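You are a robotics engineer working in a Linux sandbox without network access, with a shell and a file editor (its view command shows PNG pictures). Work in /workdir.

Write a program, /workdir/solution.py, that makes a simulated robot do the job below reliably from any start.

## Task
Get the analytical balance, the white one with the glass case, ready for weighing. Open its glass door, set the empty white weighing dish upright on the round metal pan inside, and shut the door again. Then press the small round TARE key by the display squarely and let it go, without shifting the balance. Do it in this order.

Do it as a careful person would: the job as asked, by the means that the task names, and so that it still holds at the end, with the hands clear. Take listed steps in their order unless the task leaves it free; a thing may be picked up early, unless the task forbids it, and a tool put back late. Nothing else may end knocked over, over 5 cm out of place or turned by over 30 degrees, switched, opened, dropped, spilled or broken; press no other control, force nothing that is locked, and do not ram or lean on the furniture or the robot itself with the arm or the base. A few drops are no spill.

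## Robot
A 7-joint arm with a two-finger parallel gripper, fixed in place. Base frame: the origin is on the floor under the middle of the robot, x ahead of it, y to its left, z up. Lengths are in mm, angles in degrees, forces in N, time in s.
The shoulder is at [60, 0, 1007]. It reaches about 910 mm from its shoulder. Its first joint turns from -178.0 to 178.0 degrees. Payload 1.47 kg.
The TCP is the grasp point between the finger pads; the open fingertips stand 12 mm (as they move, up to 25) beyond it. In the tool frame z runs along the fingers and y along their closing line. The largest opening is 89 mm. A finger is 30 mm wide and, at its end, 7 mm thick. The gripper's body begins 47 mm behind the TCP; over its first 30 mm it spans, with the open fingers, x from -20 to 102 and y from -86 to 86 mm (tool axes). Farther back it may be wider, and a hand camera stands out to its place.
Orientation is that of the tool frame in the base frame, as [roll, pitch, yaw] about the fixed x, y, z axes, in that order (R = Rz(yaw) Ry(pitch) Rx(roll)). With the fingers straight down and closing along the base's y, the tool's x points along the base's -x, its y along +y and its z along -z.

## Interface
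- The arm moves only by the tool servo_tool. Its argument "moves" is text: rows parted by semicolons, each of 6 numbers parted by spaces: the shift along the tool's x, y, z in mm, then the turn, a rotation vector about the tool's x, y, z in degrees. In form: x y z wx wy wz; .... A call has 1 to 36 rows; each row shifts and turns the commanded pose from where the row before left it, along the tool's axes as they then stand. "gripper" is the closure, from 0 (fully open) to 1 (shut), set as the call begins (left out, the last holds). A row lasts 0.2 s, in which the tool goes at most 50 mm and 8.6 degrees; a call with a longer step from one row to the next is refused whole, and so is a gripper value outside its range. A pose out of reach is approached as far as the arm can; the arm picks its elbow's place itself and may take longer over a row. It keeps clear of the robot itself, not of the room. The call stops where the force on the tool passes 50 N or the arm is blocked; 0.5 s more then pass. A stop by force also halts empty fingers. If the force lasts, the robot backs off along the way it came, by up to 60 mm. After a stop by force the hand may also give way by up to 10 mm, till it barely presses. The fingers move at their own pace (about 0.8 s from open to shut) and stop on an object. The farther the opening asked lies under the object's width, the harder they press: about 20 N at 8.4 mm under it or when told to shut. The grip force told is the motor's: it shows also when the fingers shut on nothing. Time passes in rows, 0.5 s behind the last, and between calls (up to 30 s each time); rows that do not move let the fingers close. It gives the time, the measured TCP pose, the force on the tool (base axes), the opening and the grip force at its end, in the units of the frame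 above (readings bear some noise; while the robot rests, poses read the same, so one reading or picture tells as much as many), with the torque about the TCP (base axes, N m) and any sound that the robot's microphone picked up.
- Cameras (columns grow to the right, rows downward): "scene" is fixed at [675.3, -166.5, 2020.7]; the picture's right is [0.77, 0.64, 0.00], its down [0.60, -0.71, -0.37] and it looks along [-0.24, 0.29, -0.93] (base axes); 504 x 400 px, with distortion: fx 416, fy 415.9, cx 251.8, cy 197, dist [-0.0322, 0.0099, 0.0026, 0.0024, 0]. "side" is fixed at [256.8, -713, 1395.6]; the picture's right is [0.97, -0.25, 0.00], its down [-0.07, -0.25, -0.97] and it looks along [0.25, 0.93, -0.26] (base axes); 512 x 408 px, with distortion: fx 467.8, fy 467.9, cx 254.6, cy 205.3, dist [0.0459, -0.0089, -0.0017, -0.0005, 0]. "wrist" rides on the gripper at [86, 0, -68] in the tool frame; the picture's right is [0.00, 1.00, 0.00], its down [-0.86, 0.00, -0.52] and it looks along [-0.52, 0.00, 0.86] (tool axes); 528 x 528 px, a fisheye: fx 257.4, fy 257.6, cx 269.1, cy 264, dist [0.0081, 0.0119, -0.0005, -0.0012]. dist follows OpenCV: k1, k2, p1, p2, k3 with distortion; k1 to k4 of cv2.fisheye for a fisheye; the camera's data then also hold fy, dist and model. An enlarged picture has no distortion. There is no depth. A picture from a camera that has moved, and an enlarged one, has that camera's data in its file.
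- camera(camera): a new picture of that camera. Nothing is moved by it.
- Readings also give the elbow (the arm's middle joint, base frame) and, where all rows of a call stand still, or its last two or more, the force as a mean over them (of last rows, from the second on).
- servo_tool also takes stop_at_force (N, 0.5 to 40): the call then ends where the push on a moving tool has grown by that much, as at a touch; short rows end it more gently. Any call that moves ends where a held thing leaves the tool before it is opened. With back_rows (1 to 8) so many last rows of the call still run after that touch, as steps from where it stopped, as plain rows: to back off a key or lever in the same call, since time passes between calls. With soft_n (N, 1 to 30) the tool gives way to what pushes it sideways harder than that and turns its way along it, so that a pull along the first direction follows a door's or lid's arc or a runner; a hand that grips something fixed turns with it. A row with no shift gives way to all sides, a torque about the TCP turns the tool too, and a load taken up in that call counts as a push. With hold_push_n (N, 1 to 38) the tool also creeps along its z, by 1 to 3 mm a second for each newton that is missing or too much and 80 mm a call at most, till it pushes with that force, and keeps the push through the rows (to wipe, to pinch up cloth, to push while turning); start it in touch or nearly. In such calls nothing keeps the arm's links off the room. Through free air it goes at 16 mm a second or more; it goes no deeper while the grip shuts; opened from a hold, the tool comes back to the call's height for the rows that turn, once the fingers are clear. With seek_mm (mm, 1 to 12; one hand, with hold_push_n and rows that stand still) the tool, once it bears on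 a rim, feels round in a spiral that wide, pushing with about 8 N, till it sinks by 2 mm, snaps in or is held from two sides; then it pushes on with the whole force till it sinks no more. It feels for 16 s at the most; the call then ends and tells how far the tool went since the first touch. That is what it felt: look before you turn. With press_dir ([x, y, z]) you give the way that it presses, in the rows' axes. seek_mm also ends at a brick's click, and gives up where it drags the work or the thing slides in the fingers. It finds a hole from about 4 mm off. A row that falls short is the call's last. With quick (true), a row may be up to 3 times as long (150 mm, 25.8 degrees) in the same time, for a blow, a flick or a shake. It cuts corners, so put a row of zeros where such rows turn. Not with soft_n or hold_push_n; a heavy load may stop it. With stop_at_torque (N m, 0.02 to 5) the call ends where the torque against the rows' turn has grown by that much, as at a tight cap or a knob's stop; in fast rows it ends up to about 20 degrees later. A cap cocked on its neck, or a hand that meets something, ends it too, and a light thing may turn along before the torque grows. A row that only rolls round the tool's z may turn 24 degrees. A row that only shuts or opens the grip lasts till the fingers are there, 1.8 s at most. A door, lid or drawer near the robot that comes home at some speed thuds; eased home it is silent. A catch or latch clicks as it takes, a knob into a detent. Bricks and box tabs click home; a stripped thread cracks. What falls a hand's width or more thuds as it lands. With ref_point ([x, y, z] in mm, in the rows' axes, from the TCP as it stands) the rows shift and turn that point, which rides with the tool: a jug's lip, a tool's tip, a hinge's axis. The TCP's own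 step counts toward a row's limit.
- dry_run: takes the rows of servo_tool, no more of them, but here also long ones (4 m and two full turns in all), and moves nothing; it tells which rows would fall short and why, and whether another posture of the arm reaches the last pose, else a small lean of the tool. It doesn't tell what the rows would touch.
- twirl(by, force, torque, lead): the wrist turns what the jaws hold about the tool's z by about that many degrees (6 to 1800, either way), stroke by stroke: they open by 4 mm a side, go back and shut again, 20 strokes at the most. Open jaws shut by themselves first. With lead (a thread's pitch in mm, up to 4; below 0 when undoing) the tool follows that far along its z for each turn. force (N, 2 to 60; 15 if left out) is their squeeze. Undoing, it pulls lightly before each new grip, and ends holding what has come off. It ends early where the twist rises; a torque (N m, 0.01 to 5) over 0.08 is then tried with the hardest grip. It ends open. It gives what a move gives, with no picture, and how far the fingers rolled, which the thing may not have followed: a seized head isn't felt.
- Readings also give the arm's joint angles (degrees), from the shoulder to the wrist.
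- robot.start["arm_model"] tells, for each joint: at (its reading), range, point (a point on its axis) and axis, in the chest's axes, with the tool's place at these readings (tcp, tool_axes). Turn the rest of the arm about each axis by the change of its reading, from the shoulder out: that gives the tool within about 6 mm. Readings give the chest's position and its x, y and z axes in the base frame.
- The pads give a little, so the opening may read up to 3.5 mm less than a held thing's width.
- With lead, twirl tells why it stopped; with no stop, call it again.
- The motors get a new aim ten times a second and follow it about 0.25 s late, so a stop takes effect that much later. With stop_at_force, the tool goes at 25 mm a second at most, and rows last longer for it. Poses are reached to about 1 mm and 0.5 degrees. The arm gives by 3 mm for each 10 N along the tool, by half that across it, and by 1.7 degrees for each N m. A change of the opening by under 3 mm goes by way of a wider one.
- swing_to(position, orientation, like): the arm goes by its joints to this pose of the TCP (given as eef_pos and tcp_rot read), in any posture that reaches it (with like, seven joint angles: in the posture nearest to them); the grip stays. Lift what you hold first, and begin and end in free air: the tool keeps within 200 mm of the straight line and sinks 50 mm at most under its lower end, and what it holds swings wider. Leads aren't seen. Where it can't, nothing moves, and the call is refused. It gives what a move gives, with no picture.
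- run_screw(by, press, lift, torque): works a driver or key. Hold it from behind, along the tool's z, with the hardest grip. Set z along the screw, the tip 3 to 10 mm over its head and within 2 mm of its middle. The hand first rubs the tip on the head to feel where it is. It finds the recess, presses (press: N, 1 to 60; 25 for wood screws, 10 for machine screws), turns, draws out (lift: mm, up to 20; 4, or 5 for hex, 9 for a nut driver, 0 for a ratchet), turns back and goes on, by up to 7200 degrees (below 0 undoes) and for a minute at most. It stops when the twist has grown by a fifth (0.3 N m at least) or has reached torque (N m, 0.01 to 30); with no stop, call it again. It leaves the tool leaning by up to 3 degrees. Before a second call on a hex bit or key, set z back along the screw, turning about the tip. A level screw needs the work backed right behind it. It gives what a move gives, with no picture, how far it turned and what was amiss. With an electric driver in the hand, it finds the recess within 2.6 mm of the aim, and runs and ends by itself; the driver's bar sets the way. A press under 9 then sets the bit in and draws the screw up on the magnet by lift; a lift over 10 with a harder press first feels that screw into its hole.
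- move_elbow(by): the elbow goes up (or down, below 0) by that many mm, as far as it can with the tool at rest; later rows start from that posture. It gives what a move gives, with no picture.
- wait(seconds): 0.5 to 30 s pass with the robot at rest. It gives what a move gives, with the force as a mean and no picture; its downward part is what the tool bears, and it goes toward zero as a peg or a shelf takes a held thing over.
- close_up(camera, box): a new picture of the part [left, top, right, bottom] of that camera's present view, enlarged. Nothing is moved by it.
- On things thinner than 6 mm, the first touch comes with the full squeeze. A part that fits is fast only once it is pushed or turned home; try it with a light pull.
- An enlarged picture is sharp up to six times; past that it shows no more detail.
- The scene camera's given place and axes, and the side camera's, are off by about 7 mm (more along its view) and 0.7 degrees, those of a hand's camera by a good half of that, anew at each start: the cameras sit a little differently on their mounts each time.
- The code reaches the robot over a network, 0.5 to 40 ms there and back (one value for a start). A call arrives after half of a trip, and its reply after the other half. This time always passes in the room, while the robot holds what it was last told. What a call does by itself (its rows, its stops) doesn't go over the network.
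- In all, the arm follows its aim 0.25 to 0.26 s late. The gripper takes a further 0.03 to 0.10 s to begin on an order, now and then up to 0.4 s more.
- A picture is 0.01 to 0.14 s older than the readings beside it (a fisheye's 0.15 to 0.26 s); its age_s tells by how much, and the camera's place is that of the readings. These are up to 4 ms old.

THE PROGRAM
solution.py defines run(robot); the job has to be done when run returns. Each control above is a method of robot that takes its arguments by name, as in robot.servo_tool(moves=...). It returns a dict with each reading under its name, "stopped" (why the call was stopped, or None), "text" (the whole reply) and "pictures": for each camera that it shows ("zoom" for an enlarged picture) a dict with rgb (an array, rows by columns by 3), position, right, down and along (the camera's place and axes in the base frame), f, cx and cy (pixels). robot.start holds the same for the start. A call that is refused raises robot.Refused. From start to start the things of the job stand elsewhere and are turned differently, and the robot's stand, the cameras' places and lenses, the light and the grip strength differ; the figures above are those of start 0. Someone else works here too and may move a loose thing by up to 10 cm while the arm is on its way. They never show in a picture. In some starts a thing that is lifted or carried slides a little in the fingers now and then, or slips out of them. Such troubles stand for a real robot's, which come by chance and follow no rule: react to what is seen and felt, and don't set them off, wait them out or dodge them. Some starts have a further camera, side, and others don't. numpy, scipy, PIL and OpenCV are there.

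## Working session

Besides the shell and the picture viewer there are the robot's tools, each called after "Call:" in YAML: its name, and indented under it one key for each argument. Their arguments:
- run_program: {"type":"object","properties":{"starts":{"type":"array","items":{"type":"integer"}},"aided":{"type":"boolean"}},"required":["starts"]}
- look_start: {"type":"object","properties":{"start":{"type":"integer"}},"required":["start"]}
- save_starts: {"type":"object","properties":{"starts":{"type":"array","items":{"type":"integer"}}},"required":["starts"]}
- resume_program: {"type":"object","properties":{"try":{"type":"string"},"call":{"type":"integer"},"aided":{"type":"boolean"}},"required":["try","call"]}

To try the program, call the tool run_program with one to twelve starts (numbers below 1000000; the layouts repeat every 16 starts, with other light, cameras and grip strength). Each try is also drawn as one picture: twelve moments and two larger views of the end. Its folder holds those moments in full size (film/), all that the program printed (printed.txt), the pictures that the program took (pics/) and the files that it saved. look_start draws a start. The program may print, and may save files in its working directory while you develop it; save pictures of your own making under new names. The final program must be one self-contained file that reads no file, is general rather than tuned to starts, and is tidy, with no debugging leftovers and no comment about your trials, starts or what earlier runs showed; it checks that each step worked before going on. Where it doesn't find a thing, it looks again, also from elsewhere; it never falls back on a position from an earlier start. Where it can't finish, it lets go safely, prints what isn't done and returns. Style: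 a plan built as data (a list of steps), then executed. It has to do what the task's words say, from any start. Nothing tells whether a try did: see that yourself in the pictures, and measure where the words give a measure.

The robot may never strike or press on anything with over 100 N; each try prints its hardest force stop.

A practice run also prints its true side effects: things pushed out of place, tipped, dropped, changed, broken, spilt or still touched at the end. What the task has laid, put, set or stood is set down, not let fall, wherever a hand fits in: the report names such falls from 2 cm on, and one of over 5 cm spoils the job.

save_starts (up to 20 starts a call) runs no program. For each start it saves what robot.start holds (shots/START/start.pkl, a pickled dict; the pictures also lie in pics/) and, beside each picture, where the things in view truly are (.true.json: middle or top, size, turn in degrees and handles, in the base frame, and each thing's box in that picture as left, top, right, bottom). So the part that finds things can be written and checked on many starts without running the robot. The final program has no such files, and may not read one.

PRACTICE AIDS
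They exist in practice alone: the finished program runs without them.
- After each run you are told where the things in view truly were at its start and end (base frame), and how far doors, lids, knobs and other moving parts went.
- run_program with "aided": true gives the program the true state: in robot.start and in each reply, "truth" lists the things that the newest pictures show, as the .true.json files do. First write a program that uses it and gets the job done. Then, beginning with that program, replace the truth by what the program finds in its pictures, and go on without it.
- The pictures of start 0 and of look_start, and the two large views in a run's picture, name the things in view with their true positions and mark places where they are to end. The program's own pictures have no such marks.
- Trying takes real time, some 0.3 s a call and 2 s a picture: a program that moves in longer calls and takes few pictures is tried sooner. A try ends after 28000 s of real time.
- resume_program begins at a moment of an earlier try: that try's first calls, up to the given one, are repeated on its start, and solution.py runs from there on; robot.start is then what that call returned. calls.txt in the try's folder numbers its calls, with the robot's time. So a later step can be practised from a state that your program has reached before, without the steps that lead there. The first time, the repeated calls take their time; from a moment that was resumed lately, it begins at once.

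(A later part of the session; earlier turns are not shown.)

```bash
cd /workdir && sed -n 1,420p solution.py
```

```text
"""Get the analytical balance ready: open it, put the dish on the pan, shut it, press TARE.

Poses are 4x4 matrices, in mm and degrees. Work is laid out in the balance's frame: its origin
is on the bench under the middle of the pan, x points from the door into the case, z up.
"""
from collections import namedtuple
from contextlib import suppress
from itertools import product

import cv2
import numpy as np
from scipy import ndimage
from scipy.optimize import least_squares
from scipy.spatial.transform import Rotation

X, Y, Z = np.eye(3)


class Trouble(Exception):
    """A step did not work out; the text says what was seen or felt."""


# ---------------------------------------------------------------- poses

def pose(position=(0, 0, 0), turn=(0, 0, 0)):
    """A pose from a position and a rotation vector."""
    T = np.eye(4)
    T[:3, :3] = Rotation.from_rotvec(turn, degrees=True).as_matrix()
    T[:3, 3] = position
    return T


def inverse(T):
    return np.linalg.inv(T)


def apply(T, points):
    return np.asarray(points, float) @ T[:3, :3].T + T[:3, 3]


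def turn_of(T):
    return Rotation.from_matrix(T[:3, :3]).as_rotvec(degrees=True)


def hand(position, yaw, pitch):
    """Tool pose: fingers heading along yaw, dipped by pitch, closing level, camera on top."""
    level = np.eye(4)
    level[:3, :3] = np.c_[Z, -Y, X]
    return pose(position, yaw * Z) @ pose(turn=pitch * Y) @ level


def raised(T, height):
    return pose(height * Z) @ T


def densify(poses, mm, degrees):
    """Straight moves from the first pose through the others, cut into small steps."""
    steps = []
    for A, B in zip(poses, poses[1:]):
        D = inverse(A) @ B
        shift, turn = D[:3, 3], turn_of(D)
        n = int(np.ceil(max(np.linalg.norm(shift) / mm, np.linalg.norm(turn) / degrees, 1)))
        steps += [A @ pose(shift * k / n, turn * k / n) for k in range(1, n + 1)]
    return steps


# ---------------------------------------------------------------- shapes of the things

BENCH_GUESS = 900.0                          # usual bench height; the survey measures it
PAN_TOP, PAN_RADIUS = 74.0, 45.0
PANEL = pose((-180, 0, 55.9), -18 * Y)       # x up the sloping panel, z out of it
PANEL_SPAN = (-22.1, 98.9, 102.0)            # lower edge, upper edge, half width
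DISPLAY_SPAN = (32.2, 72.2, 55.0)
KEY, KEY_RADIUS = np.array([0, -50, 2.0]), 11.0
HINGE = np.array([-89.0, 96.0, 0.0])
HANDLE, HANDLE_RADIUS = np.array([-109.0, -75.0, 285.0]), 4.0
DOOR_EDGE = np.array([-88.0, -34.0, 346.0])  # a point on the shut door's top edge
DISH_RADIUS, DISH_FOOT, DISH_HEIGHT = 39.7, 23.0, 24.0
DISH_RINGS = ((DISH_HEIGHT, DISH_RADIUS),)   # the height and radius of each circle that shows
BEAKER_RINGS = ((111.0, 39.5), (2.0, 27.0))
BEAKER_SLAB = ((-40, -23, 0), (40, 23, 111))  # three of them, turned, cover the beaker

BENCH_BOX = ((-265, -3000, -900), (600, 3000, 0))
PANEL_BOX = ((-22, -102, -30), (99, 102, 0))                                  # in its own frame
BALANCE_BOXES = (
    ((-215, -102, 0), (150, 102, 49)), ((-38, -38, 0), (38, 38, PAN_TOP)),    # base, pan
    ((-160, -102, 0), (150, 102, 59)), ((85, -102, 0), (150, 102, 370)),      # floor, back
    ((-85, 93, 0), (85, 98, 350)), ((-85, -98, 0), (85, -93, 350)),           # side panes
    ((-88, -102, 346), (150, 102, 371)), ((-70, -80, 346), (-35, -45, 386)))  # roof, knob
DOOR_BOXES = (((-91, -100, 88), (-86, 97, 346)), ((-114, -80, 245), (-90, -70, 326)))
ROBOT_BOXES = (((5, -55, 700), (115, 55, 1010)),                              # base frame
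               ((-110, 145, 700), (-50, 205, 1500)), ((-150, 100, 1490), (10, 270, 1600)))


def door_turn(angle):
    """Carries what is fixed to the shut door to where it is at this opening angle."""
    return pose(HINGE, -angle * Z) @ pose(-HINGE)


# ---------------------------------------------------------------- the arm's model

Obstacle = namedtuple("Obstacle", "frame low high")


def gaps(centres, radii, obstacles):
    """The least distance from each set of spheres to any of the boxes."""
    least = np.full(centres.shape[:-2], np.inf)
    for frame, low, high in obstacles:
        local = (centres - frame[:3, 3]) @ frame[:3, :3]
        out = np.maximum(np.subtract(low, local), local - np.array(high))
        distance = np.linalg.norm(np.maximum(out, 0), axis=-1) + np.minimum(out.max(-1), 0)
        least = np.minimum(least, (distance - radii).min(-1))
    return least


def hand_spheres(opening, held=None):
    """Spheres (x, y, z, radius in the tool frame) over the gripper, its camera and a held dish."""
    half = opening / 2
    spheres = [(92, 0, -80, 22), (58, 0, -108, 14), (0, 0, -145, 44)]
    for s in (-1, 1):
        spheres += [(x, s * (half + 4), 10, 5) for x in (-11, 11)]
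        spheres += [(0, s * (half + 4), -12, 14), (0, s * (half + 14), -35, 15),
                    (0, s * max(half + 30, 45), -55, 12), (0, s * max(half + 15, 45), -80, 12),
                    (0, s * 25, -72, 28), (0, s * 18, -110, 36),
                    (-42, s * 8, -88, 18), (-42, s * 8, -107, 18)]
    if held is not None:
        spheres += [(*apply(held @ pose(turn=angle * Z), (28, 0, 12)), 12)
                    for angle in range(0, 360, 30)]
    return np.array(spheres, float)


def hand_gap(poses, spheres, obstacles):
    centres = np.array([apply(T, spheres[:, :3]) for T in poses])
    return gaps(centres, spheres[:, 3], obstacles).min()


class Chain:
    """Kinematics of the arm, for many postures (rows of joint angles) at once."""

    # Spheres about the wrist: along the forearm, along the wrist's axis, radius.
    FOREARM = np.array([(0, 20, 46), (0, -20, 45), (0, -52, 45), (-55, -50, 44), (-105, -35, 46),
                        (-165, 0, 50), (-215, 0, 48), (-270, -10, 54)], float)

    def __init__(self, start):
        model = start["arm_model"]
        chest = np.array(start["chest position"], float)
        self.zero = np.array(model["at"], float)
        self.limits = np.array(model["range"], float)
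        self.points = np.array(model["point"]) + chest
        self.axes = np.array(model["axis"]) / np.linalg.norm(model["axis"], axis=1)[:, None]
        self.tool = pose(np.array(model["tcp"]) + chest)
        self.tool[:3, :3] = Rotation.from_matrix(np.array(model["tool_axes"]).T).as_matrix()

    def forward(self, Q):
        """Tool poses, and a point and the axis of each joint."""
        T = np.tile(np.eye(4), (len(Q), 1, 1))
        points, axes = [], []
        for point, axis, angle in zip(self.points, self.axes, np.radians(Q - self.zero).T):
            points.append(T[:, :3, :3] @ point + T[:, :3, 3])
            axes.append(T[:, :3, :3] @ axis)
            joint = np.tile(np.eye(4), (len(Q), 1, 1))
            joint[:, :3, :3] = Rotation.from_rotvec(angle[:, None] * axis).as_matrix()
            joint[:, :3, 3] = point - joint[:, :3, :3] @ point
            T = T @ joint
        return T @ self.tool, np.stack(points, 1), np.stack(axes, 1)

    def jacobian(self, Q):
        """Tool poses and Jacobians, with lengths in units of 300 mm."""
        T, points, axes = self.forward(Q)
        linear = np.cross(axes, T[:, None, :3, 3] - points) / 300
        return T, np.concatenate([linear, axes], 2).transpose(0, 2, 1)

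    def reach(self, Q, goal, rounds=2):
        """The least joint motion toward the goal, which is how the arm follows rows."""
        for _ in range(rounds):
            T, J = self.jacobian(Q)
            turn = Rotation.from_matrix(goal[:3, :3] @ T[:, :3, :3].transpose(0, 2, 1))
            error = np.c_[(goal[:3, 3] - T[:, :3, 3]) / 300, turn.as_rotvec()]
            Jt = J.transpose(0, 2, 1)
            step = (Jt @ np.linalg.solve(J @ Jt + 1e-4 * np.eye(6), error[..., None]))[..., 0]
            Q = Q + np.degrees(step * np.minimum(1, 0.4 / (abs(step).max(1)[:, None] + 1e-9)))
        return Q

    def swivel(self, q, sense, count, step=15.0):
        """Postures that leave the tool where it is, as the elbow swings one way from q."""
        goal = self.forward(q[None])[0][0]
        postures, heading = [], None
        for _ in range(count):
            free = np.linalg.svd(self.jacobian(q[None])[1][0])[2][-1]
            heading = free * np.sign(sense * free[2] if heading is None else free @ heading)
            q = self.reach((q + step * heading)[None], goal, 3)[0]
            postures.append(q)
        return np.array(postures)

    def ease(self, Q, goal, obstacles):
        """Room to spare, in mm: from obstacles, the robot itself, joint limits and full stretch."""
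        T, points, axes = self.forward(Q)
        short = np.linalg.norm(T[:, :3, 3] - goal[..., :3, 3], axis=1)
        elbow, wrist, flange = points[:, 3], points[:, 5], points[:, 6]
        along, across, ahead = axes[:, 4], axes[:, 5], T[:, :3, 2]
        links = [(wrist + a * along + b * across, r) for a, b, r in self.FOREARM]
        links += [(flange - back * ahead, 44) for back in (0, 50, 97)]
        links += [((wrist + flange - 97 * ahead) / 2, 45)]
        outer = len(links)
        links += [(elbow + side * axes[:, 3], 55) for side in (-55, 0, 35)]
        links += [(elbow - 60 * axes[:, 3] + 80 * along, 50), ((points[:, 1] + elbow) / 2, 70)]
        centres, radii = np.stack([c for c, _ in links], 1), np.array([r for _, r in links])
        own = [Obstacle(np.eye(4), *box) for box in ROBOT_BOXES]
        limit = np.minimum(Q - self.limits[:, 0], self.limits[:, 1] - Q).min(1)
        agility = np.linalg.svd(self.jacobian(Q)[1], compute_uv=False)[:, -1]
        clearances = [gaps(centres, radii, obstacles), gaps(centres, radii, own[1:]),
                      gaps(centres[:, :outer], radii[:outer], own[:1])]
        reserves = [3 * limit - 10, 3 * (166 - Q[:, 3]), 500 * agility - 20, 200 - 25 * short]
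        return np.min(clearances + reserves, 0)

    def ease_along(self, Q, start, route):
        """The least ease along a route of (pose, obstacles), and the postures at its end."""
        least = np.full(len(Q), np.inf)
        for goal, obstacles in route:
            for T in densify([start, goal], 25, 7):
                Q = self.reach(Q, T)
                least = np.minimum(least, self.ease(Q, T, obstacles))
            start = goal
        return least, Q


# ---------------------------------------------------------------- pictures

LIKELY, SURE, CERTAIN = 0.5, 0.65, 0.75      # shares of an outline that the picture bears out
GLARE = 249                                  # no edge can show where a picture is brighter


class View:
    """A picture, with the place and the lens of its camera."""

    GRIPPER_ROWS = 295, 408       # in the wrist picture: where the fingers and the body begin

    def __init__(self, picture, mount=np.eye(4)):
        axes = np.array([picture[name] for name in ("right", "down", "along")], float).T
        self.stated = pose(picture["position"], Rotation.from_matrix(axes).as_rotvec(degrees=True))
        self.mount = mount
        self.focal = np.array([picture["f"], picture.get("fy", picture["f"])])
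        self.centre = np.array([picture["cx"], picture["cy"]])
        self.dist = picture.get("dist", np.zeros(5))
        self.fisheye = picture.get("model") == "fisheye"
        rgb = np.asarray(picture["rgb"], np.float32)
        self.rgb, self.white = cv2.GaussianBlur(rgb, (0, 0), 0.6), np.percentile(rgb, 97)
        if self.fisheye:
            rows, columns = np.indices(rgb.shape[:2])
            hidden = (rows > self.GRIPPER_ROWS[0]) & (self.rgb.max(2) < 0.35 * self.white)
            hidden |= rows > self.GRIPPER_ROWS[1]
            hidden |= np.hypot(columns - picture["cx"], rows - picture["cy"]) > 1.1 * picture["f"]
            self.rgb[cv2.dilate(hidden.astype(np.uint8), np.ones((3, 3))) > 0] = np.nan

    @property
    def place(self):
        return self.stated @ self.mount

    def project(self, points):
        """Pixels of points in the base frame; those far out of sight land outside the picture."""
        local = apply(inverse(self.place), points)
        across = np.linalg.norm(local[..., :2], axis=-1, keepdims=True) + 1e-9
        way, angle = local[..., :2] / across, np.arctan2(across, local[..., 2:])
        if self.fisheye:
            angle = np.minimum(angle, 1.5)
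            flat = way * angle * np.polyval([*self.dist[::-1], 1], angle ** 2)
        else:
            k1, k2, p1, p2, k3 = self.dist
            radius = np.tan(np.minimum(angle, 0.9))
            flat = way * radius
            skew = 2 * (flat @ [p2, p1])[..., None]
            flat = flat * (np.polyval([k3, k2, k1, 1], radius ** 2) + skew) + radius ** 2 * [p2, p1]
        return flat * self.focal + self.centre

    def colours(self, pixels):
        """Colours at a 2-D array of pixels; NaN where nothing of the room is seen."""
        return cv2.remap(self.rgb, pixels.astype(np.float32), None, cv2.INTER_LINEAR,
                         borderMode=cv2.BORDER_CONSTANT, borderValue=(np.nan,) * 3)

    def flatten(self, frame, xs, ys):
        """The picture as it falls on a grid in the frame's xy plane, and the grid's points."""
        grid = apply(frame, np.stack(np.broadcast_arrays(xs[:, None], ys, 0.0), -1))
        return self.colours(self.project(grid)), grid

    def edges(self, outline, reach):
        """Seeks the outline's edges within reach pixels.

        Gives their normals and pixels, which were found, and how well each could have been seen.
        """
        pixels = self.project(outline.points)
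        along = self.project(outline.points + 0.1 * outline.ways) - pixels
        along /= np.linalg.norm(along, axis=1, keepdims=True) + 1e-12
        normals = np.c_[along[:, 1], -along[:, 0]]
        offsets = np.arange(-reach - 1, reach + 1.1, 0.25)
        lines = pixels[:, None] + offsets[:, None] * normals[:, None]
        grey = np.mean([self.colours(lines + k * along[:, None]) for k in (-1.5, 0, 1.5)], (0, 3))
        slope = ndimage.gaussian_filter1d(grey, 1.5, axis=1, order=1, truncate=3) * 4
        sign = outline.contrast[:, None]
        slope = np.where(sign == 0, abs(slope), sign * slope)
        before, here, after = slope[:, :-2], slope[:, 1:-1], slope[:, 2:]
        peaks = (here > before) & (here >= after) & (here > 2)
        merit = np.where(peaks, here, 0) * np.exp(-0.8 * (offsets[1:-1] / reach) ** 2)
        best = np.arange(len(pixels)), merit.argmax(1)
        found = peaks[best]
        darkest = grey[:, abs(offsets) <= 1.25].min(1)
        seen = np.select([found, darkest < GLARE, darkest >= GLARE], [1, 1, 0.4], 0)
        bend = np.where(found, before[best] - 2 * here[best] + after[best], -1)
        shift = np.where(found, offsets[1:-1][best[1]] + (before[best] - after[best]) / bend / 8, 0)
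        return normals, pixels + shift[:, None] * normals, found, seen


# Points on edges, the way each edge runs, and whether its left side is the brighter (1), the
# darker (-1) or either (0).
Outline = namedtuple("Outline", "points ways contrast")


def straight(a, b, count, contrast):
    a, b = np.array(a, float), np.array(b, float)
    points = a + np.linspace(0.08, 0.92, count)[:, None] * (b - a)
    way = (b - a) / np.linalg.norm(b - a)
    return Outline(points, np.tile(way, (count, 1)), np.full(count, contrast))


def ring(centre, radius, count, contrast, middle=0.0, span=360.0):
    angles = np.radians(middle + span * ((np.arange(count) + 0.5) / count - 0.5))[:, None]
    out, on = np.cos(angles) * X + np.sin(angles) * Y, np.cos(angles) * Y - np.sin(angles) * X
    return Outline(centre + radius * out, on, np.full(count, contrast))


def oblong(span, contrast):
    """The near, right, far and left sides of a field on the panel."""
    near, far, half = span
    corners = [(near, half, 0), (near, -half, 0), (far, -half, 0), (far, half, 0)]
    return [straight(corners[k], corners[(k + 1) % 4], (14, 8)[k % 2], contrast) for k in range(4)]


def joined(frame, outlines):
    points, ways, contrast = (np.concatenate(part) for part in zip(*outlines))
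    return Outline(apply(frame, points), ways @ frame[:3, :3].T, contrast)


def fit_edges(views, shape, guess, spread, reaches):
    """Adjusts numbers till the outline shape(numbers, view) lies on the edges in the views.

    Gives the numbers and, for each view, the share of the outline in sight that is borne out.
    """
    guess = numbers = np.array(guess, float)

    def misfits(numbers):
        outlines = (shape(numbers, view) for view in views)
        return [((view.project(outline.points) - pixels) * normals).sum(1)[found]
                for view, outline, (normals, pixels, found, _) in zip(views, outlines, marks)]

    for reach in reaches:
        marks = [view.edges(shape(numbers, view), reach) for view in views]
        scale = max(reach / 6, 0.4)

        def cost(numbers):
            off = np.concatenate(misfits(numbers)) / scale
            return np.r_[np.sign(off) * np.sqrt(np.log1p(off ** 2)), (numbers - guess) / spread]

        numbers = least_squares(cost, numbers, xtol=1e-4, ftol=1e-4).x
    return numbers, np.array([np.sum(abs(off) < 1) / max(seen.sum(), len(seen) / 2)
                              for off, (*_, seen) in zip(misfits(numbers), marks)])


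def best_of(fits):
    """Of pairs of a result and its support, the one with the most support."""
    return max(fits, key=lambda fit: np.mean(fit[1]))


def summits(score, count, apart):
    """The indices of the highest places in a map, no two of them close together."""
    score, places = np.nan_to_num(score, nan=-np.inf), []
    rows, columns = np.indices(score.shape)
    for _ in range(count):
        place = np.unravel_index(score.argmax(), score.shape)
        places.append(place)
        score = np.where(np.hypot(rows - place[0], columns - place[1]) < apart, -np.inf, score)
    return places


# ---------------------------------------------------------------- seeing the balance

def balance_outline(balance, view):
    """The edges of the balance that show sharply from where the view's camera is."""
    eye = apply(inverse(balance), view.stated[:3, 3])
    x, y, _ = apply(inverse(PANEL), eye)
    near, _, half = PANEL_SPAN
    sharp = x > near, y > -half, True, y < half
    sides = [side for side, shows in zip(oblong(PANEL_SPAN, 1), sharp) if shows]
    panel = joined(PANEL, sides + oblong(DISPLAY_SPAN, -1) + [ring(KEY, KEY_RADIUS, 16, -1)])
    pan = ring(PAN_TOP * Z, PAN_RADIUS, 20, -1, np.degrees(np.arctan2(-eye[1], -eye[0])), 160)
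    return joined(balance, [panel, pan])


def fit_balance(views, balance, spread, reaches, mount_spread=None):
    """Refines the balance's frame; with mount_spread also how the views' camera is mounted."""
    mount = views[0].mount
    outlines = {view: balance_outline(balance, view) for view in views}

    def moved(numbers):
        return balance @ pose(numbers[:3], numbers[3] * Z)

    def shape(numbers, view):
        if mount_spread is not None:
            view.mount = mount @ pose(numbers[4:7], numbers[7:])
        return joined(moved(numbers) @ inverse(balance), [outlines[view]])

    spread = np.r_[spread, () if mount_spread is None else mount_spread]
    numbers, support = fit_edges(views, shape, np.zeros(len(spread)), spread, reaches)
    return moved(numbers), support


def greenness(rgb):
    return (rgb @ [-0.5, 1, -0.5]) / (rgb.mean(2) + 60)


def inkiness(rgb):
    """Thin dark strokes on a white ground, which is all that glare leaves of the display."""
```

```bash
cd /workdir && sed -n 420,850p solution.py
```

```text
    """Thin dark strokes on a white ground, which is all that glare leaves of the display."""
    grey = np.nan_to_num(rgb.mean(2))
    ground = cv2.morphologyEx(grey, cv2.MORPH_CLOSE, np.ones((5, 5)))
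    return np.minimum(ground - grey, 80) * (ground > 220)


def display_guesses(cue, cell, count):
    """The indices and headings of the display-sized patches that stand out most in a map."""
    near, far, half = DISPLAY_SPAN
    u, v = (np.indices((45, 45)) - 22) * cell
    cue, yaws, scores = np.nan_to_num(cue).astype(np.float32), np.arange(0, 180, 6), []
    for c, s in zip(np.cos(np.radians(yaws)), np.sin(np.radians(yaws))):
        beyond = np.maximum(abs(c * u + s * v) - (far - near) / 2, abs(c * v - s * u) - half)
        inside, around = beyond < 0, (beyond >= 0) & (beyond < 20)
        scores.append(cv2.filter2D(cue, -1, inside / inside.sum() - around / around.sum()))
    return [(place, yaws[np.argmax([score[place] for score in scores])] + flip)
            for place in summits(np.max(scores, 0), count, 60 / cell) for flip in (0, 180)]


def spot_balance(view, bench):
    """Finds the balance anywhere in a view by its display: its frame and the support."""
    middle, cell, fits = apply(PANEL, np.mean(DISPLAY_SPAN[:2]) * X), 4.0, []
    rgb, grid = view.flatten(pose((bench + middle[2]) * Z), np.arange(-500, 1200, cell),
                             np.arange(-1100, 1100, cell))
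    for cue, count, reaches in ((greenness, 3, (6, 4, 2)), (inkiness, 6, (10, 6, 4, 2))):
        for place, yaw in display_guesses(cue(rgb), cell, count):
            guess = pose(grid[place], yaw * Z) @ pose(-middle)
            balance, (support,) = fit_balance([view], guess, (20, 20, 20, 10), reaches)
            fits.append((balance, support))
        if best_of(fits)[1] >= SURE:
            break
    return best_of(fits)


def handle_outline(balance, angle, view):
    """The two flanks of the door handle's bar."""
    middle = apply(balance @ door_turn(angle), HANDLE)
    left = np.cross(Z, middle - view.place[:3, 3])
    left *= HANDLE_RADIUS / np.linalg.norm(left)
    flanks = [straight(side * (left + 24 * Z), side * (left - 24 * Z), 10, 1) for side in (-1, 1)]
    return joined(pose(middle), flanks)


def spot_door(views, balance, low=-1.0, high=101.0):
    """The door's opening angle, told by where its handle is, and the support in each view."""
    def shape(numbers, view):
        return handle_outline(balance, numbers[0], view)

    angles = np.arange(low, high, 0.5)
    borne = [np.mean([view.edges(shape([angle], view), 1)[2] for view in views])
             for angle in angles]
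    fits = [fit_edges(views, shape, [angles[k]], 3, (2, 1.5))
            for k, _ in summits(np.c_[borne], 3, 5)]
    (angle,), support = best_of(fits)
    return angle, support


def display_look(view, balance):
    """The figures on the display, as a map of how much darker they are than its ground."""
    near, far, half = DISPLAY_SPAN
    xs, ys = np.arange(near + 3, far - 3), np.arange(3 - half, half - 3)
    rgb, _ = view.flatten(balance @ PANEL, xs, ys)
    grey = cv2.GaussianBlur(rgb.mean(2), (0, 0), 1)
    ink, ground = np.nanpercentile(grey, (3, 80))
    return np.nan_to_num((ground - grey) / (ground - ink))


def same_figures(look, other):
    """Whether two looks at the display can be lined up so that not one figure differs."""
    misfits = [ndimage.shift(look, shift, order=1, mode="nearest") - other
               for shift in product(np.linspace(-2, 2, 9), repeat=2)]
    columns = ndimage.gaussian_filter1d(np.square(misfits).mean(1), 5)
    return columns.max(1).min() < 0.025


# ---------------------------------------------------------------- seeing the dish and the beaker

# How far a round thing may be off the guess: mm in x, y and z, degrees of tilt about x and y.
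STANDING, ASKEW = (3, 3, 0.5, 0.5, 0.5), (5, 5, 5, 15, 15)


def roundness(view, frame, radius, xs, ys):
    """For each point of a grid in the frame's plane: how well a circle's edge shows around it."""
    cell = xs[1] - xs[0]
    size = int(radius / cell) + 3
    margin = cell * np.arange(1, size + 1)
    wide = [np.r_[axis[0] - margin[::-1], axis, axis[-1] + margin] for axis in (xs, ys)]
    rgb, _ = view.flatten(frame, *wide)
    du, dv = np.nan_to_num(np.gradient(rgb.mean(2), cell))
    slant = (du + 1j * dv) ** 2 / (du ** 2 + dv ** 2 + 1.5 ** 2)
    u, v = (np.indices((2 * size + 1,) * 2) - size) * cell
    band = np.exp(-((np.hypot(u, v) - radius) / cell) ** 2)
    kernel = band / band.sum() * np.exp(2j * np.arctan2(v, u))
    score = cv2.filter2D(slant.real, -1, kernel.real) + cv2.filter2D(slant.imag, -1, kernel.imag)
    return score[size:-size, size:-size]


def fit_round(views, rings, frame, spread=STANDING, reaches=(4, 2)):
    """Refines a round thing's frame, in the middle of its foot, and gives the support too."""
    outlines = [ring(height * Z, radius, 48, 0) for height, radius in rings]
    top = rings[0][0] * Z

    def moved(numbers):
        return frame @ pose(top + numbers[:3], (*numbers[3:], 0)) @ pose(-top)

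    numbers, support = fit_edges(views, lambda numbers, view: joined(moved(numbers), outlines),
                                 np.zeros(5), spread, reaches)
    return moved(numbers), support.mean()


def spot_round(views, rings, ground, xs, ys, spread=STANDING, count=4):
    """Seeks a round thing that stands on the ground's plane between the limits xs and ys.

    Gives the frames and supports of the likeliest places.
    """
    xs, ys = np.arange(*xs, 2.0), np.arange(*ys, 2.0)
    score = sum(roundness(view, ground @ pose(height * Z), radius, xs, ys)
                for view in views for height, radius in rings)
    return [fit_round(views, rings, ground @ pose((xs[i], ys[j], 0)), spread)
            for i, j in summits(score, count, 10)]


def is_pale(views, dish):
    """Whether the inside of what seems a dish is light enough to be the white one."""
    span, rim = np.arange(-24, 25, 3.0), dish @ pose(DISH_HEIGHT * Z)
    insides = np.array([view.flatten(rim, span, span)[0].mean(2) / view.white for view in views])
    return np.sum(insides > 0.63) > 4 * np.sum(insides <= 0.63)


# ---------------------------------------------------------------- moving the arm

Pace = namedtuple("Pace", "mm degrees touch")       # a row's length; the push (N) that stops it
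BRISK, SMOOTH, GENTLE = Pace(28, 6, None), Pace(18, 4, None), Pace(12, 2.5, None)
WARY, FEELING = Pace(5, 2, 4.0), Pace(0.5, 0.5, 1.5)
WIDE = 89.0
ROOMY = 40.0                                        # ease beyond this is not worth a detour
UPRIGHT = (-2, 0, 55, 0, 127, 0)                    # joints 2 to 7: hand high and pointing down


class Arm:
    """Moves the tool, and keeps the last readings and the pose that it is aiming at."""

    def __init__(self, robot):
        self.robot, self.chain = robot, Chain(robot.start)
        self.note(robot.start)
        self.aim = self.pose

    def note(self, reply):
        self.pose = pose(reply["eef_pos"])
        self.pose[:3, :3] = Rotation.from_euler("xyz", reply["tcp_rot"], degrees=True).as_matrix()
        self.joints = np.array(reply["joint angles"], float)
        self.force = np.array(reply.get("mean force", reply["force"]), float)
        self.opening, self.stopped, self.told = reply["opening"], reply["stopped"], reply["text"]

    def settle(self):
        """Lets the arm come to rest; the next move starts from where it then is."""
        self.note(self.robot.wait(seconds=0.5))
        self.aim = self.pose

    def run_rows(self, steps, **options):
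        """Sends one row for each pose. Tells why the arm stopped short, or None."""
        for first in range(0, len(steps), 36):
            rows = []
            for T in steps[first:first + 36]:
                D, self.aim = inverse(self.aim) @ T, T
                rows.append(" ".join(f"{value:.4f}" for value in (*D[:3, 3], *turn_of(D))))
            self.note(self.robot.servo_tool(moves="; ".join(rows), **options))
            why = self.hindrance()
            if why:
                self.settle()
                return why
        return None

    def hindrance(self):
        if "leant" in self.told:
            return "the arm leant on something"
        behind = np.linalg.norm(self.pose[:3, 3] - self.aim[:3, 3])
        return self.stopped or (f"the tool fell short by {behind:.0f} mm" if behind > 12 else None)

    def try_move(self, poses, pace):
        options = {"stop_at_force": pace.touch} if pace.touch else {}
        return self.run_rows(densify([self.aim, *poses], pace.mm, pace.degrees), **options)

    def move(self, poses, pace):
        why = self.try_move(poses, pace)
        if why:
            raise Trouble(f"a move was cut short: {why}")

    def grip(self, opening):
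        closure = float(np.clip(1 - opening / WIDE, 0, 1))
        self.note(self.robot.servo_tool(moves="0 0 0 0 0 0", gripper=closure))

    def swing(self, T, posture):
        angles = Rotation.from_matrix(T[:3, :3]).as_euler("xyz", degrees=True)
        self.note(self.robot.swing_to(position=T[:3, 3].tolist(), orientation=angles.tolist(),
                                      like=posture.tolist()))
        self.aim = T
        why = self.hindrance()
        if why:
            self.settle()
            raise Trouble(f"a swing was cut short: {why}")

    def stand_up(self, bearing, obstacles=()):
        """Goes by the joints to the upright posture at this bearing, if the way there is clear."""
        goal = np.r_[bearing, UPRIGHT]
        swings = int(abs(goal - self.joints).max() / 40) + 1
        postures = np.linspace(self.joints, goal, 5 * swings + 1)
        poses = self.chain.forward(postures)[0]
        ease = self.chain.ease(postures, poses, obstacles)
        gap = hand_gap(poses, hand_spheres(WIDE), obstacles)
        if ease.min() > min(10, ease[0] - 3) and gap > 20:
            for T, posture in zip(poses[5::5], postures[5::5]):
                self.swing(T, posture)

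    def best_swivel(self, obstacles, route, later=()):
        """The elbow's swing that leaves most room along a route, and then along a later one.

        Gives the ease along the first route and the postures that the swing goes through.
        """
        q = self.joints
        arcs = [np.r_[[q], self.chain.swivel(q, sense, 16)] for sense in (-1, 1)]
        Q = np.concatenate(arcs)
        at_rest = self.chain.ease(Q, self.aim, obstacles).reshape(2, -1)
        at_rest[at_rest >= at_rest[0, 0]] = np.inf
        ease, Q = self.chain.ease_along(Q, self.aim, route)
        ease = np.minimum(ease.reshape(2, -1), np.minimum.accumulate(at_rest, 1))
        ahead = np.minimum(ease, self.chain.ease_along(Q, route[-1][0], later)[0].reshape(2, -1))
        merit = np.minimum(ease, ROOMY) + np.clip(ahead, -20, ROOMY) - 0.8 * np.arange(len(arcs[0]))
        side, k = np.unravel_index(merit.argmax(), merit.shape)
        return ease[side, k], arcs[side][1:k + 1]

    def make_room(self, obstacles, route, later=()):
        """Swings the elbow, with the tool at rest, to where it best keeps clear along a route."""
        with suppress(self.robot.Refused):
            for posture in self.best_swivel(obstacles, route, later)[1]:
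                self.swing(self.aim, posture)
        (ease,), _ = self.chain.ease_along(self.joints[None], self.aim, route)
        if ease < min(0, self.chain.ease(self.joints[None], self.aim, obstacles)[0] - 1):
            raise Trouble("no posture of the arm keeps clear on the way")


# ---------------------------------------------------------------- the job's poses and state

STANDBY = hand((-230, -60, 400), 0, 50)
HIGH_RIGHT, FROM_RIGHT = hand((-210, -190, 385), 15, 45), hand((-200, -160, 260), 35, 38)
HIGH_LEFT, TO_LEFT = hand((-250, 0, 400), 30, 50), hand((-270, -30, 300), 40, 35)
INSPECT = hand((-215, -30, 230), 0, 48)
SURVEY = (FROM_RIGHT, hand((-200, 50, 250), -35, 42), hand((-200, -40, 240), 0, 66), INSPECT)
HOVER = 145.0                                # a height that clears the dish and the beaker
LANES = (-152.0, -230.0)                     # along these the hand passes in front of the case


def backed(T, rise):
    """The pose drawn back along the fingers till it is this much higher."""
    return T @ pose(rise / T[2, 2] * Z)


def hovering(T):
    return backed(T, max(0.0, HOVER - T[2, 3]))


def in_lane(T, lane):
    return pose(min(0.0, lane - T[0, 3]) * X) @ T


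def holds_dish(arm):
    return DISH_OPENING + 2 < arm.opening < 2 * DISH_RADIUS + 4


class Job:
    """What is known of the scene. Its moves take poses in the balance's frame."""

    def __init__(self, robot):
        self.robot, self.arm = robot, Arm(robot)
        self.mount = np.eye(4)               # the wrist camera's offset from its stated place
        self.balance = None                  # the balance's frame, in the base frame
        self.door = 0.0                      # the door's opening angle
        self.beakers = []                    # frames of what may be a beaker, in the base frame
        self.held = None                     # the held dish's frame, in the tool's frame
        self.parking = None                  # the pose in which it was taken from the bench
        self.way_out = []                    # poses that lead the empty hand back to free air
        self.free_opening = WIDE             # the opening with which it goes that way
        self.zero_look = None                # the display while the pan is still empty

    def look(self, camera="wrist"):
        self.arm.settle()
        picture = self.robot.camera(camera=camera)["pictures"][camera]
        return View(picture, self.mount if camera == "wrist" else np.eye(4))

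    def look_from(self, T):
        self.travel(T)
        return self.look()

    def here(self):
        return inverse(self.balance) @ self.arm.aim

    def obstacles(self, door=None):
        leaf = self.balance @ door_turn(self.door if door is None else door)
        return ([Obstacle(self.balance, *box) for box in (BENCH_BOX, *BALANCE_BOXES)]
                + [Obstacle(self.balance @ PANEL, *PANEL_BOX)]
                + [Obstacle(leaf, *box) for box in DOOR_BOXES]
                + [Obstacle(beaker @ pose(turn=angle * Z), *BEAKER_SLAB)
                   for beaker in self.beakers for angle in (0, 60, 120)])

    def route(self, poses, door=None):
        obstacles = self.obstacles(door)
        return [(self.balance @ T, obstacles) for T in poses]

    def room(self, poses, bench=True):
        """The least gap between the hand, with what it holds, and anything else along a way."""
        steps = [self.balance @ T for T in densify(poses, 10, 4)]
        obstacles = self.obstacles()[0 if bench else 1:]
        return hand_gap(steps, hand_spheres(self.arm.opening, self.held), obstacles)

    def way_to(self, goal):
        """The first clear way for the hand: straight, round the front of the case, or higher."""
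        here, ways = self.here(), []
        for a, b in ((here, goal), (hovering(here), hovering(goal))):
            detours = [()]
            for lane in LANES:
                start, end = in_lane(a, lane), in_lane(b, lane)
                detours += [(end,), (start,), (start, end)]
            ways += [[a, *detour, b, goal] for detour in detours]
        rooms = np.minimum([self.room([here, *way]) for way in ways], 15)
        if rooms.max() < min(0, self.room([here, here]) - 1):
            raise Trouble("there is no clear way for the hand")
        return ways[np.argmax(rooms > rooms.max() - 1)]

    def prepare(self, route, later=()):
        self.arm.make_room(self.obstacles(), route, later)

    def go(self, poses, pace=BRISK):
        for T in poses:
            if not np.allclose(self.here(), T, atol=0.01):
                self.arm.move([self.balance @ T], pace)

    def travel(self, goal, later=(), pace=BRISK):
        """Goes to the goal by a clear way, with the elbow set for it and for the later poses."""
        way = self.way_to(goal)
        self.prepare(self.route(way), self.route(later))
        self.go(way, pace)

    def stand_up(self):
        """Takes a posture from which the elbow can swing freely, clear of the robot's mast."""
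        self.arm.stand_up(20, self.obstacles())

    def withdraw(self):
        while self.way_out:
            self.go(self.way_out[:1], GENTLE)
            del self.way_out[0]

    def let_go(self):
        """Puts a held dish back on the bench, opens the hand and takes it out to free air."""
        arm = self.arm
        arm.settle()
        if self.held is not None:
            if holds_dish(arm):
                self.travel(raised(self.parking, LIFT), pace=GENTLE)
                arm.try_move([self.balance @ self.parking], WARY)
            arm.grip(WIDE)
            self.held = None
            self.go([hovering(self.here())], GENTLE)
        arm.grip(self.free_opening)
        self.withdraw()
        if self.balance is not None:
            self.travel(STANDBY)
            self.stand_up()

    def watch_balance(self, view):
        """Takes up the balance's new place, if the view clearly shows that it has been moved."""
        slack = 4
        balance, (support,) = fit_balance([view], self.balance, (5, 5, 0.3, 2), (5, 3, 2))
        if support < SURE:
            slack = 15
            balance, support = spot_balance(view, self.balance[2, 3])
        corners = [(-180, -100, 60), (-180, 100, 60), (0, 0, PAN_TOP)]
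        shift = abs(apply(balance, corners) - apply(self.balance, corners)).max()
        if support >= SURE and shift > slack:
            self.balance = balance
            raise Trouble("the balance is no longer where it was")


# ---------------------------------------------------------------- finding the balance

def find_balance(job):
    """Looks through the cameras as they are and, till it is certain, with the arm turned aside."""
    cameras, fits = job.robot.start["pictures"], []
    for bearing in (None, -50, 0, 50):
        if bearing is not None:
            job.arm.stand_up(bearing)
        fits += [spot_balance(job.look(camera), BENCH_GUESS) for camera in cameras]
        balance, support = best_of(fits)
        if support >= CERTAIN:
            break
    if support < SURE:
        raise Trouble("no camera shows the balance's display")
    job.balance = balance


def survey_balance(job):
    """Views from several sides fix both the balance's frame and the wrist camera's mount."""
    job.arm.grip(WIDE)
    job.stand_up()
    views = [job.look_from(STANDBY)]
    near, (support,) = fit_balance(views, job.balance, (20, 20, 20, 10), (14, 9, 6, 4, 2))
    balance, support = best_of([(near, support), spot_balance(views[0], job.balance[2, 3])])
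    if support < LIKELY:
        find_balance(job)
        raise Trouble("the balance is not where it was first seen")
    job.balance = balance
    job.prepare(job.route(SURVEY))
    for T in SURVEY:
        job.go([T])
        views.append(job.look())
    balance, support = fit_balance(views, balance, (10, 10, 10, 3), (14, 9, 5, 3, 2, 2),
                                   mount_spread=(5, 5, 7, 0.5, 0.5, 0.5))
    if np.sort(support)[1] < LIKELY:
        raise Trouble("the views of the balance do not agree")
    job.balance, job.mount = balance, views[0].mount
    job.zero_look = display_look(views[-1], balance)


# ---------------------------------------------------------------- the door

DOOR_HOME, DOOR_AJAR, DOOR_WIDE = -1.5, 42.0, 98.0      # the handle serves between the first two
DOOR_LATCHED = 1.5                           # a door that is seen at a smaller angle is shut
GIVE = 0.15                                  # mm that the arm yields for each newton


def to_handle(angle):
    """Poses that lead from above to a grip on the handle, with the door at this angle."""
```

```bash
cd /workdir && sed -n 850,1250p solution.py
```

```text
    """Poses that lead from above to a grip on the handle, with the door at this angle."""
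    way = (hand((-170, -75, 385), 0.8 * angle, 48), hand((-160, -75, 292), 0, 55),
           hand((-122, -75, 292), 0, 55))
    return [door_turn(angle) @ T for T in way]


def to_edge(angle):
    """Poses that bring the fingers down astride the door's top edge.

    The hand keeps its heading there, so the arm need not follow the door round toward its mast.
    """
    spot = pose(apply(door_turn(angle), DOOR_EDGE), 20 * Z)
    return [spot @ hand((-5.7, 0, height), 0, 45) for height in (46, 13)]


# A way to have the door: its poses, the opening on the way, the one while it is led, the range in
# which the opening must then read, and the angle by which the door trails the hand.
Hold = namedtuple("Hold", "poses loose tight reads play")
HANDLE_HOLD = Hold(to_handle, 34, 0, (4, 14), 0.0)
EDGE_HOLD = Hold(to_edge, 50, 23, (19, 28), 1.2)


def lead_door(job, hold, goal):
    """Takes the door, leads it round its hinge to the goal angle and lets it go.

    Between stretches the hand gives way to what the hinge does not take. The last stretch is slow
    and ends at a touch; it is taken up once more if that comes early.
    """
    arm, angle, relief = job.arm, job.door, np.zeros(3)
    sense = np.sign(goal - angle)
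    end = goal + sense * hold.play
    free = max(abs(end - angle) - 4.5, 0)
    stops = [*(angle + sense * np.linspace(0, free, int(np.ceil(free / 12)) + 1))[1:], end]

    def having(angle):
        return job.balance @ pose(door_turn(angle)[:3, :3] @ relief) @ hold.poses(angle)[-1]

    def way_out(angle):
        return hold.poses(angle)[-2::-1]

    *way_in, grasp = hold.poses(angle)
    job.travel(STANDBY)
    job.prepare(job.route(way_in)
                + [(having(stop), job.obstacles(stop)) for stop in (angle, *stops)]
                + job.route([*way_out(end), STANDBY], goal))
    arm.grip(hold.loose)
    job.go(way_in)
    job.way_out, job.free_opening = way_out(angle), hold.loose
    arm.settle()
    job.go([grasp], WARY)
    arm.settle()
    unloaded = arm.force
    arm.grip(hold.tight)
    for stop in (*stops, end):
        if not hold.reads[0] < arm.opening < hold.reads[1]:
            raise Trouble(f"the fingers are {arm.opening:.0f} mm apart, so not on the door")
        load = (job.balance @ door_turn(angle))[:3, :3].T @ (arm.force - unloaded)
        if np.linalg.norm(load) > 15:
            raise Trouble(f"the door resists with {np.linalg.norm(load):.0f} N")
        relief += GIVE * load * (0, 1, 1) * (abs(load) > 2)
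        angles = np.linspace(angle, stop, 28 if stop == end else 8)
        guard = {"stop_at_force": 3.5} if stop == end else {}
        why = arm.run_rows([having(step) for step in angles[1:]], **guard)
        angle = min(angles, key=lambda step: np.linalg.norm(having(step) - arm.aim))
        job.door, job.way_out = max(0.0, angle - sense * hold.play), way_out(angle)
        if why and not guard:
            raise Trouble(f"the door's swing was cut short: {why}")
        if guard and abs(end - angle) < 1.8:
            break
    arm.grip(hold.loose)
    job.withdraw()
    job.go([STANDBY])


def open_door(job):
    if job.door < DOOR_AJAR - 5:
        lead_door(job, HANDLE_HOLD, DOOR_AJAR)
    lead_door(job, EDGE_HOLD, DOOR_WIDE)


def shut_door(job):
    if job.door > DOOR_AJAR + 5:
        lead_door(job, EDGE_HOLD, DOOR_AJAR)
    lead_door(job, HANDLE_HOLD, DOOR_HOME)


def see_door(job):
    """Looks for the handle where it should be, from ever more sides, and failing that anywhere."""
    views = [job.look_from(STANDBY)]
    job.watch_balance(views[0])
    lookouts = HIGH_RIGHT, FROM_RIGHT, TO_LEFT, HIGH_LEFT
    for T in lookouts if job.door < DOOR_AJAR else reversed(lookouts):
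        views.append(job.look_from(T))
        angle, support = spot_door(views, job.balance, job.door - 3, job.door + 3)
        if support[-1] >= SURE:
            break
    else:
        angle, support = spot_door(views, job.balance)
        if np.sort(support)[-2] < LIKELY:
            raise Trouble("the door's handle is not seen")
    if angle < DOOR_LATCHED:
        job.door = 0.0
    elif job.door < DOOR_LATCHED or abs(angle - job.door) > 1:
        job.door = angle


def check_open(job):
    see_door(job)
    if job.door < DOOR_WIDE - 4:
        raise Trouble(f"the door is open by only {job.door:.0f} degrees")


def check_shut(job):
    see_door(job)
    if job.door > 0:
        raise Trouble(f"the door is still open by {job.door:.0f} degrees")


# ---------------------------------------------------------------- the dish

DISH_OPENING, GRIP_HEIGHT = 70.0, 26.0       # the opening asked; the TCP over the dish's foot
BEST_DIP, LEAST_DIP = 50.0, 40.0             # of the fingers, as they carry it into the case
LIFT = 34.0                                  # takes the fingertips clear of the rim

# The way of the dish's foot, low over what lies under it: from beside the panel, across that and
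# the sill, to over the pan.
CARRY = ((-142, -175, 90), (-142, -45, 90), (-109, -5, 100), (-60, 0, 100), (0, 0, 98))

# Where the dish is sought: the hand's poses for looking, the heights and the limits in x and y of
# the place, and how it may lie there.
Search = namedtuple("Search", "lookouts heights xs ys spread")
ON_BENCH = (0,), (-250, 300), (-800, 800), STANDING
ON_BALANCE = range(52, 90, 6), (-190, 60), (-90, 90), ASKEW
SEARCHES = (Search((HIGH_RIGHT, hand((-230, -160, 300), -25, 50)), *ON_BENCH),
            Search((FROM_RIGHT, INSPECT, STANDBY), *ON_BALANCE),
            Search((hand((-360, -200, 300), -15, 50), hand((-340, -380, 300), -10, 50)), *ON_BENCH),
            Search((hand((-200, -330, 260), -20, 50), hand((-120, -300, 260), 10, 35)), *ON_BENCH),
            Search((HIGH_LEFT, STANDBY), *ON_BENCH))


def seek_dish(job):
    """Finds the dish's frame, and any beaker, looking from more places till it is certain."""
    dish, support = None, 0.0
    for search in SEARCHES:
        views = [job.look_from(T) for T in search.lookouts]
        if not job.beakers or search is SEARCHES[0]:
            beakers = spot_round(views, BEAKER_RINGS, job.balance, *ON_BENCH[1:], count=5)
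            job.beakers = [beaker for beaker, borne in beakers if borne >= 0.6]
        fits = [fit for height in search.heights for fit in spot_round(
            views, DISH_RINGS, raised(job.balance, height), search.xs, search.ys, search.spread)]
        dish, support = best_of([(dish, support), *(fit for fit in fits if is_pale(views, fit[0]))])
        if support >= CERTAIN:
            break
    if support < SURE:
        raise Trouble("the dish is not seen")
    job.beakers = [beaker for beaker in job.beakers
                   if np.linalg.norm(beaker[:2, 3] - dish[:2, 3]) > 1.5 * DISH_RADIUS]
    return dish


def see_dish_near(job, dish):
    """Looks at the dish anew from where the hand is; it may have been moved."""
    view = job.look()
    stayed, support = fit_round([view], DISH_RINGS, dish)
    if support >= SURE:
        return stayed
    moved, rival = best_of(spot_round([view], DISH_RINGS, dish, (-130, 130), (-130, 130)))
    if rival >= SURE:
        return moved
    if support < LIKELY:
        raise Trouble("the dish is no longer where it was")
    return stayed


def stands_on_pan(job, dish):
    local = inverse(job.balance) @ dish
    return (np.linalg.norm(local[:2, 3]) < PAN_RADIUS - DISH_FOOT - 7
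            and abs(local[2, 3] - PAN_TOP) < 4 and local[2, 2] > np.cos(np.radians(8)))


def carrying(held, foot):
    """The hand's pose, heading into the case, that has the held dish's foot just on this place."""
    dip = np.degrees(np.arcsin(-held[2, 2]))
    T = hand((0, 0, 0), 0, np.clip(dip, LEAST_DIP, BEST_DIP))
    dish = T @ held
    return pose(foot - dish[:3, 3] + DISH_FOOT * np.linalg.norm(dish[:2, 2]) * Z) @ T


def best_grip(job, dish):
    """The hand's pose in the dish's frame that leaves most room to the hand and the arm."""
    options = []
    for yaw, dip in product(range(-70, 91, 5), range(0, 71, 10)):
        grip = hand(GRIP_HEIGHT * Z, yaw, dip)
        grasp = inverse(job.balance) @ dish @ grip
        if not 28 < np.degrees(np.arcsin(-grasp[2, 2])) < 62:
            continue
        room = job.room([hovering(grasp), grasp], bench=False)
        if room > 0:
            merit = min(room, 30) - 0.1 * abs(yaw + 10) - abs(dip - BEST_DIP) * min(room, 20) / 10
            options.append((merit, grip, grasp))
    for _, grip, grasp in sorted(options, key=lambda option: -option[0]):
        with suppress(Trouble):
            route = job.route([*job.way_to(hovering(grasp)), grasp])
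            if job.arm.best_swivel(job.obstacles(), route)[0] > 10:
                return grip
    raise Trouble("there is no room for the hand at the dish")


def reach_for_dish(job, dish):
    """Brings the open fingers down on either side of the rim, looking at it on the way.

    Gives where the dish was last seen, and whether the fingers are now at it.
    """
    grip = best_grip(job, dish)

    def grasp():
        return inverse(job.balance) @ dish @ grip

    way = job.way_to(hovering(grasp()))
    job.prepare(job.route([*way, grasp()]),
                job.route([carrying(inverse(grip), foot) for foot in rest_of_carry(grasp())]))
    job.go(way[:-2])
    job.go(way[-2:], GENTLE)
    job.way_out = [hovering(grasp())]
    for slack, lift, pace in ((10, LIFT, GENTLE), (4, 0, WARY), (4, None, None)):
        aimed, dish = dish, see_dish_near(job, dish)
        if np.linalg.norm(dish[:3, 3] - aimed[:3, 3]) > slack:
            job.withdraw()
            return dish, False
        if pace:
            job.go([backed(grasp(), lift)], pace)
    return dish, True


def pick_dish(job, dish):
    arm = job.arm
    for _ in range(4):
        dish, at_it = reach_for_dish(job, dish)
        if at_it:
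            break
    else:
        raise Trouble("the dish does not stay where it is seen")
    arm.grip(DISH_OPENING)
    if not holds_dish(arm):
        raise Trouble(f"the fingers are {arm.opening:.0f} mm apart, so not on the dish")
    job.held, job.way_out = inverse(arm.pose) @ dish, []
    on_bench = job.here()[2, 3] < 2 * GRIP_HEIGHT
    if on_bench or job.parking is None:
        job.parking = job.here()
    job.go([raised(job.here(), LIFT if on_bench else LIFT / 2)], GENTLE)


def see_dish_in_hand(job):
    """Looks at how the dish sits between the fingers; it may have slid."""
    view, fits = job.look(), []
    if not holds_dish(job.arm):
        raise Trouble("the dish has left the fingers")
    for ahead, up in product((0, 10, -10), (0, -8, 8)):
        guess = raised(job.arm.pose @ pose(ahead * Z) @ job.held, up)
        fits.append(fit_round([view], DISH_RINGS, guess, (5, 5, 5, 5, 5), (20, 10, 5, 2)))
        if fits[-1][1] >= SURE:
            break
    dish, support = best_of(fits)
    if support < 0.4:
        raise Trouble("the dish does not show between the fingers")
    job.held = inverse(job.arm.pose) @ dish


def rest_of_carry(T):
    """The part of the dish's way that lies ahead of a hand at this pose."""
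    x, y, _ = T[:3, 3]
    return CARRY if abs(y) > 102 else CARRY[2:] if x < HINGE[0] else CARRY[-1:]


def place_dish(job):
    arm, feet = job.arm, rest_of_carry(job.here())

    def way():
        return [carrying(job.held, foot) for foot in feet]

    job.travel(way()[0], way()[1:], GENTLE)
    if len(feet) > 1:
        see_dish_in_hand(job)
        job.prepare(job.route(way()))
        if job.room(way()) < 0:
            raise Trouble("the dish sits too far askew in the fingers to enter the case")
        arm.move([job.balance @ T for T in way()[:-1]], SMOOTH)
        job.go(way()[-1:], WARY)
    see_dish_in_hand(job)
    down = carrying(job.held, PAN_TOP * Z)
    job.go([raised(down, 10)], WARY)
    arm.settle()
    arm.try_move([job.balance @ raised(down, -1)], FEELING)
    if not holds_dish(arm):
        raise Trouble("the dish has left the fingers")
    job.held = None
    job.way_out = [backed(job.here(), LIFT), in_lane(raised(job.here(), LIFT), LANES[0])]
    arm.grip(WIDE)
    job.withdraw()


def load_dish(job):
    job.free_opening = WIDE
    job.arm.grip(WIDE)
    dish = seek_dish(job)
    if not stands_on_pan(job, dish):
        pick_dish(job, dish)
        place_dish(job)


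def check_loaded(job):
    view = job.look_from(INSPECT)
    pan = raised(job.balance, PAN_TOP)
    dish, support = best_of(spot_round([view], DISH_RINGS, pan, (-50, 50), (-50, 50)))
    if support < SURE or not stands_on_pan(job, dish):
        raise Trouble("the dish is not seen standing in the middle of the pan")


# ---------------------------------------------------------------- the TARE key

FINGERTIP = 25.0                             # beyond the TCP, with the fingers shut


def over_key(gap):
    """The pose with the shut fingers square to the key, their tips this far from it."""
    return hand(apply(PANEL, KEY + (FINGERTIP + gap) * Z), 0, 90 + turn_of(PANEL)[1])


def press_tare(job):
    arm = job.arm
    job.watch_balance(job.look_from(INSPECT))
    job.prepare(job.route([over_key(45), over_key(0), over_key(45), INSPECT]))
    arm.grip(0)
    job.go([over_key(45)])
    job.way_out, job.free_opening = [over_key(45)], 0.0
    arm.settle()
    job.go([over_key(5)], WARY)
    arm.settle()
    press, back = np.linspace(4, -8, 10), (0, 8)
    arm.run_rows([job.balance @ over_key(gap) for gap in (*press, *back)],
                 stop_at_force=4.0, back_rows=len(back))
    arm.settle()
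    job.withdraw()
    job.go([INSPECT])
    arm.grip(WIDE)


def check_tared(job):
    if not same_figures(display_look(job.look(), job.balance), job.zero_look):
        raise Trouble("the display does not read zero")


def stand_back(job):
    job.travel(STANDBY)


# ---------------------------------------------------------------- the plan

Step = namedtuple("Step", "name actions tries")

PLAN = [
    Step("find the balance", (find_balance,), 2),
    Step("measure where the balance stands", (survey_balance,), 3),
    Step("open the glass door", (see_door, open_door, check_open), 4),
    Step("set the dish on the pan", (load_dish, check_loaded), 6),
    Step("shut the glass door", (see_door, shut_door, check_shut), 4),
    Step("press TARE", (press_tare, check_tared), 4),
    Step("take the hand clear", (stand_back,), 2),
]


def attempt(job, name, actions):
    """Runs the actions and tells whether they all worked out; prints why if they did not."""
    try:
        for action in actions:
            action(job)
    except (Trouble, job.robot.Refused) as trouble:
        print(f"Could not {name}: {trouble}.")
        return False
    return True


def carry_out(job, step):
    for _ in range(step.tries):
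        if attempt(job, step.name, step.actions):
            return True
        if not any(attempt(job, "back away", [Job.let_go]) for _ in range(3)):
            break
    return False


def run(robot):
    job = Job(robot)
    for number, step in enumerate(PLAN):
        if not carry_out(job, step):
            print("Not done:", "; ".join(left.name for left in PLAN[number:]) + ".")
            return
        print(f"Done: {step.name}.")
```

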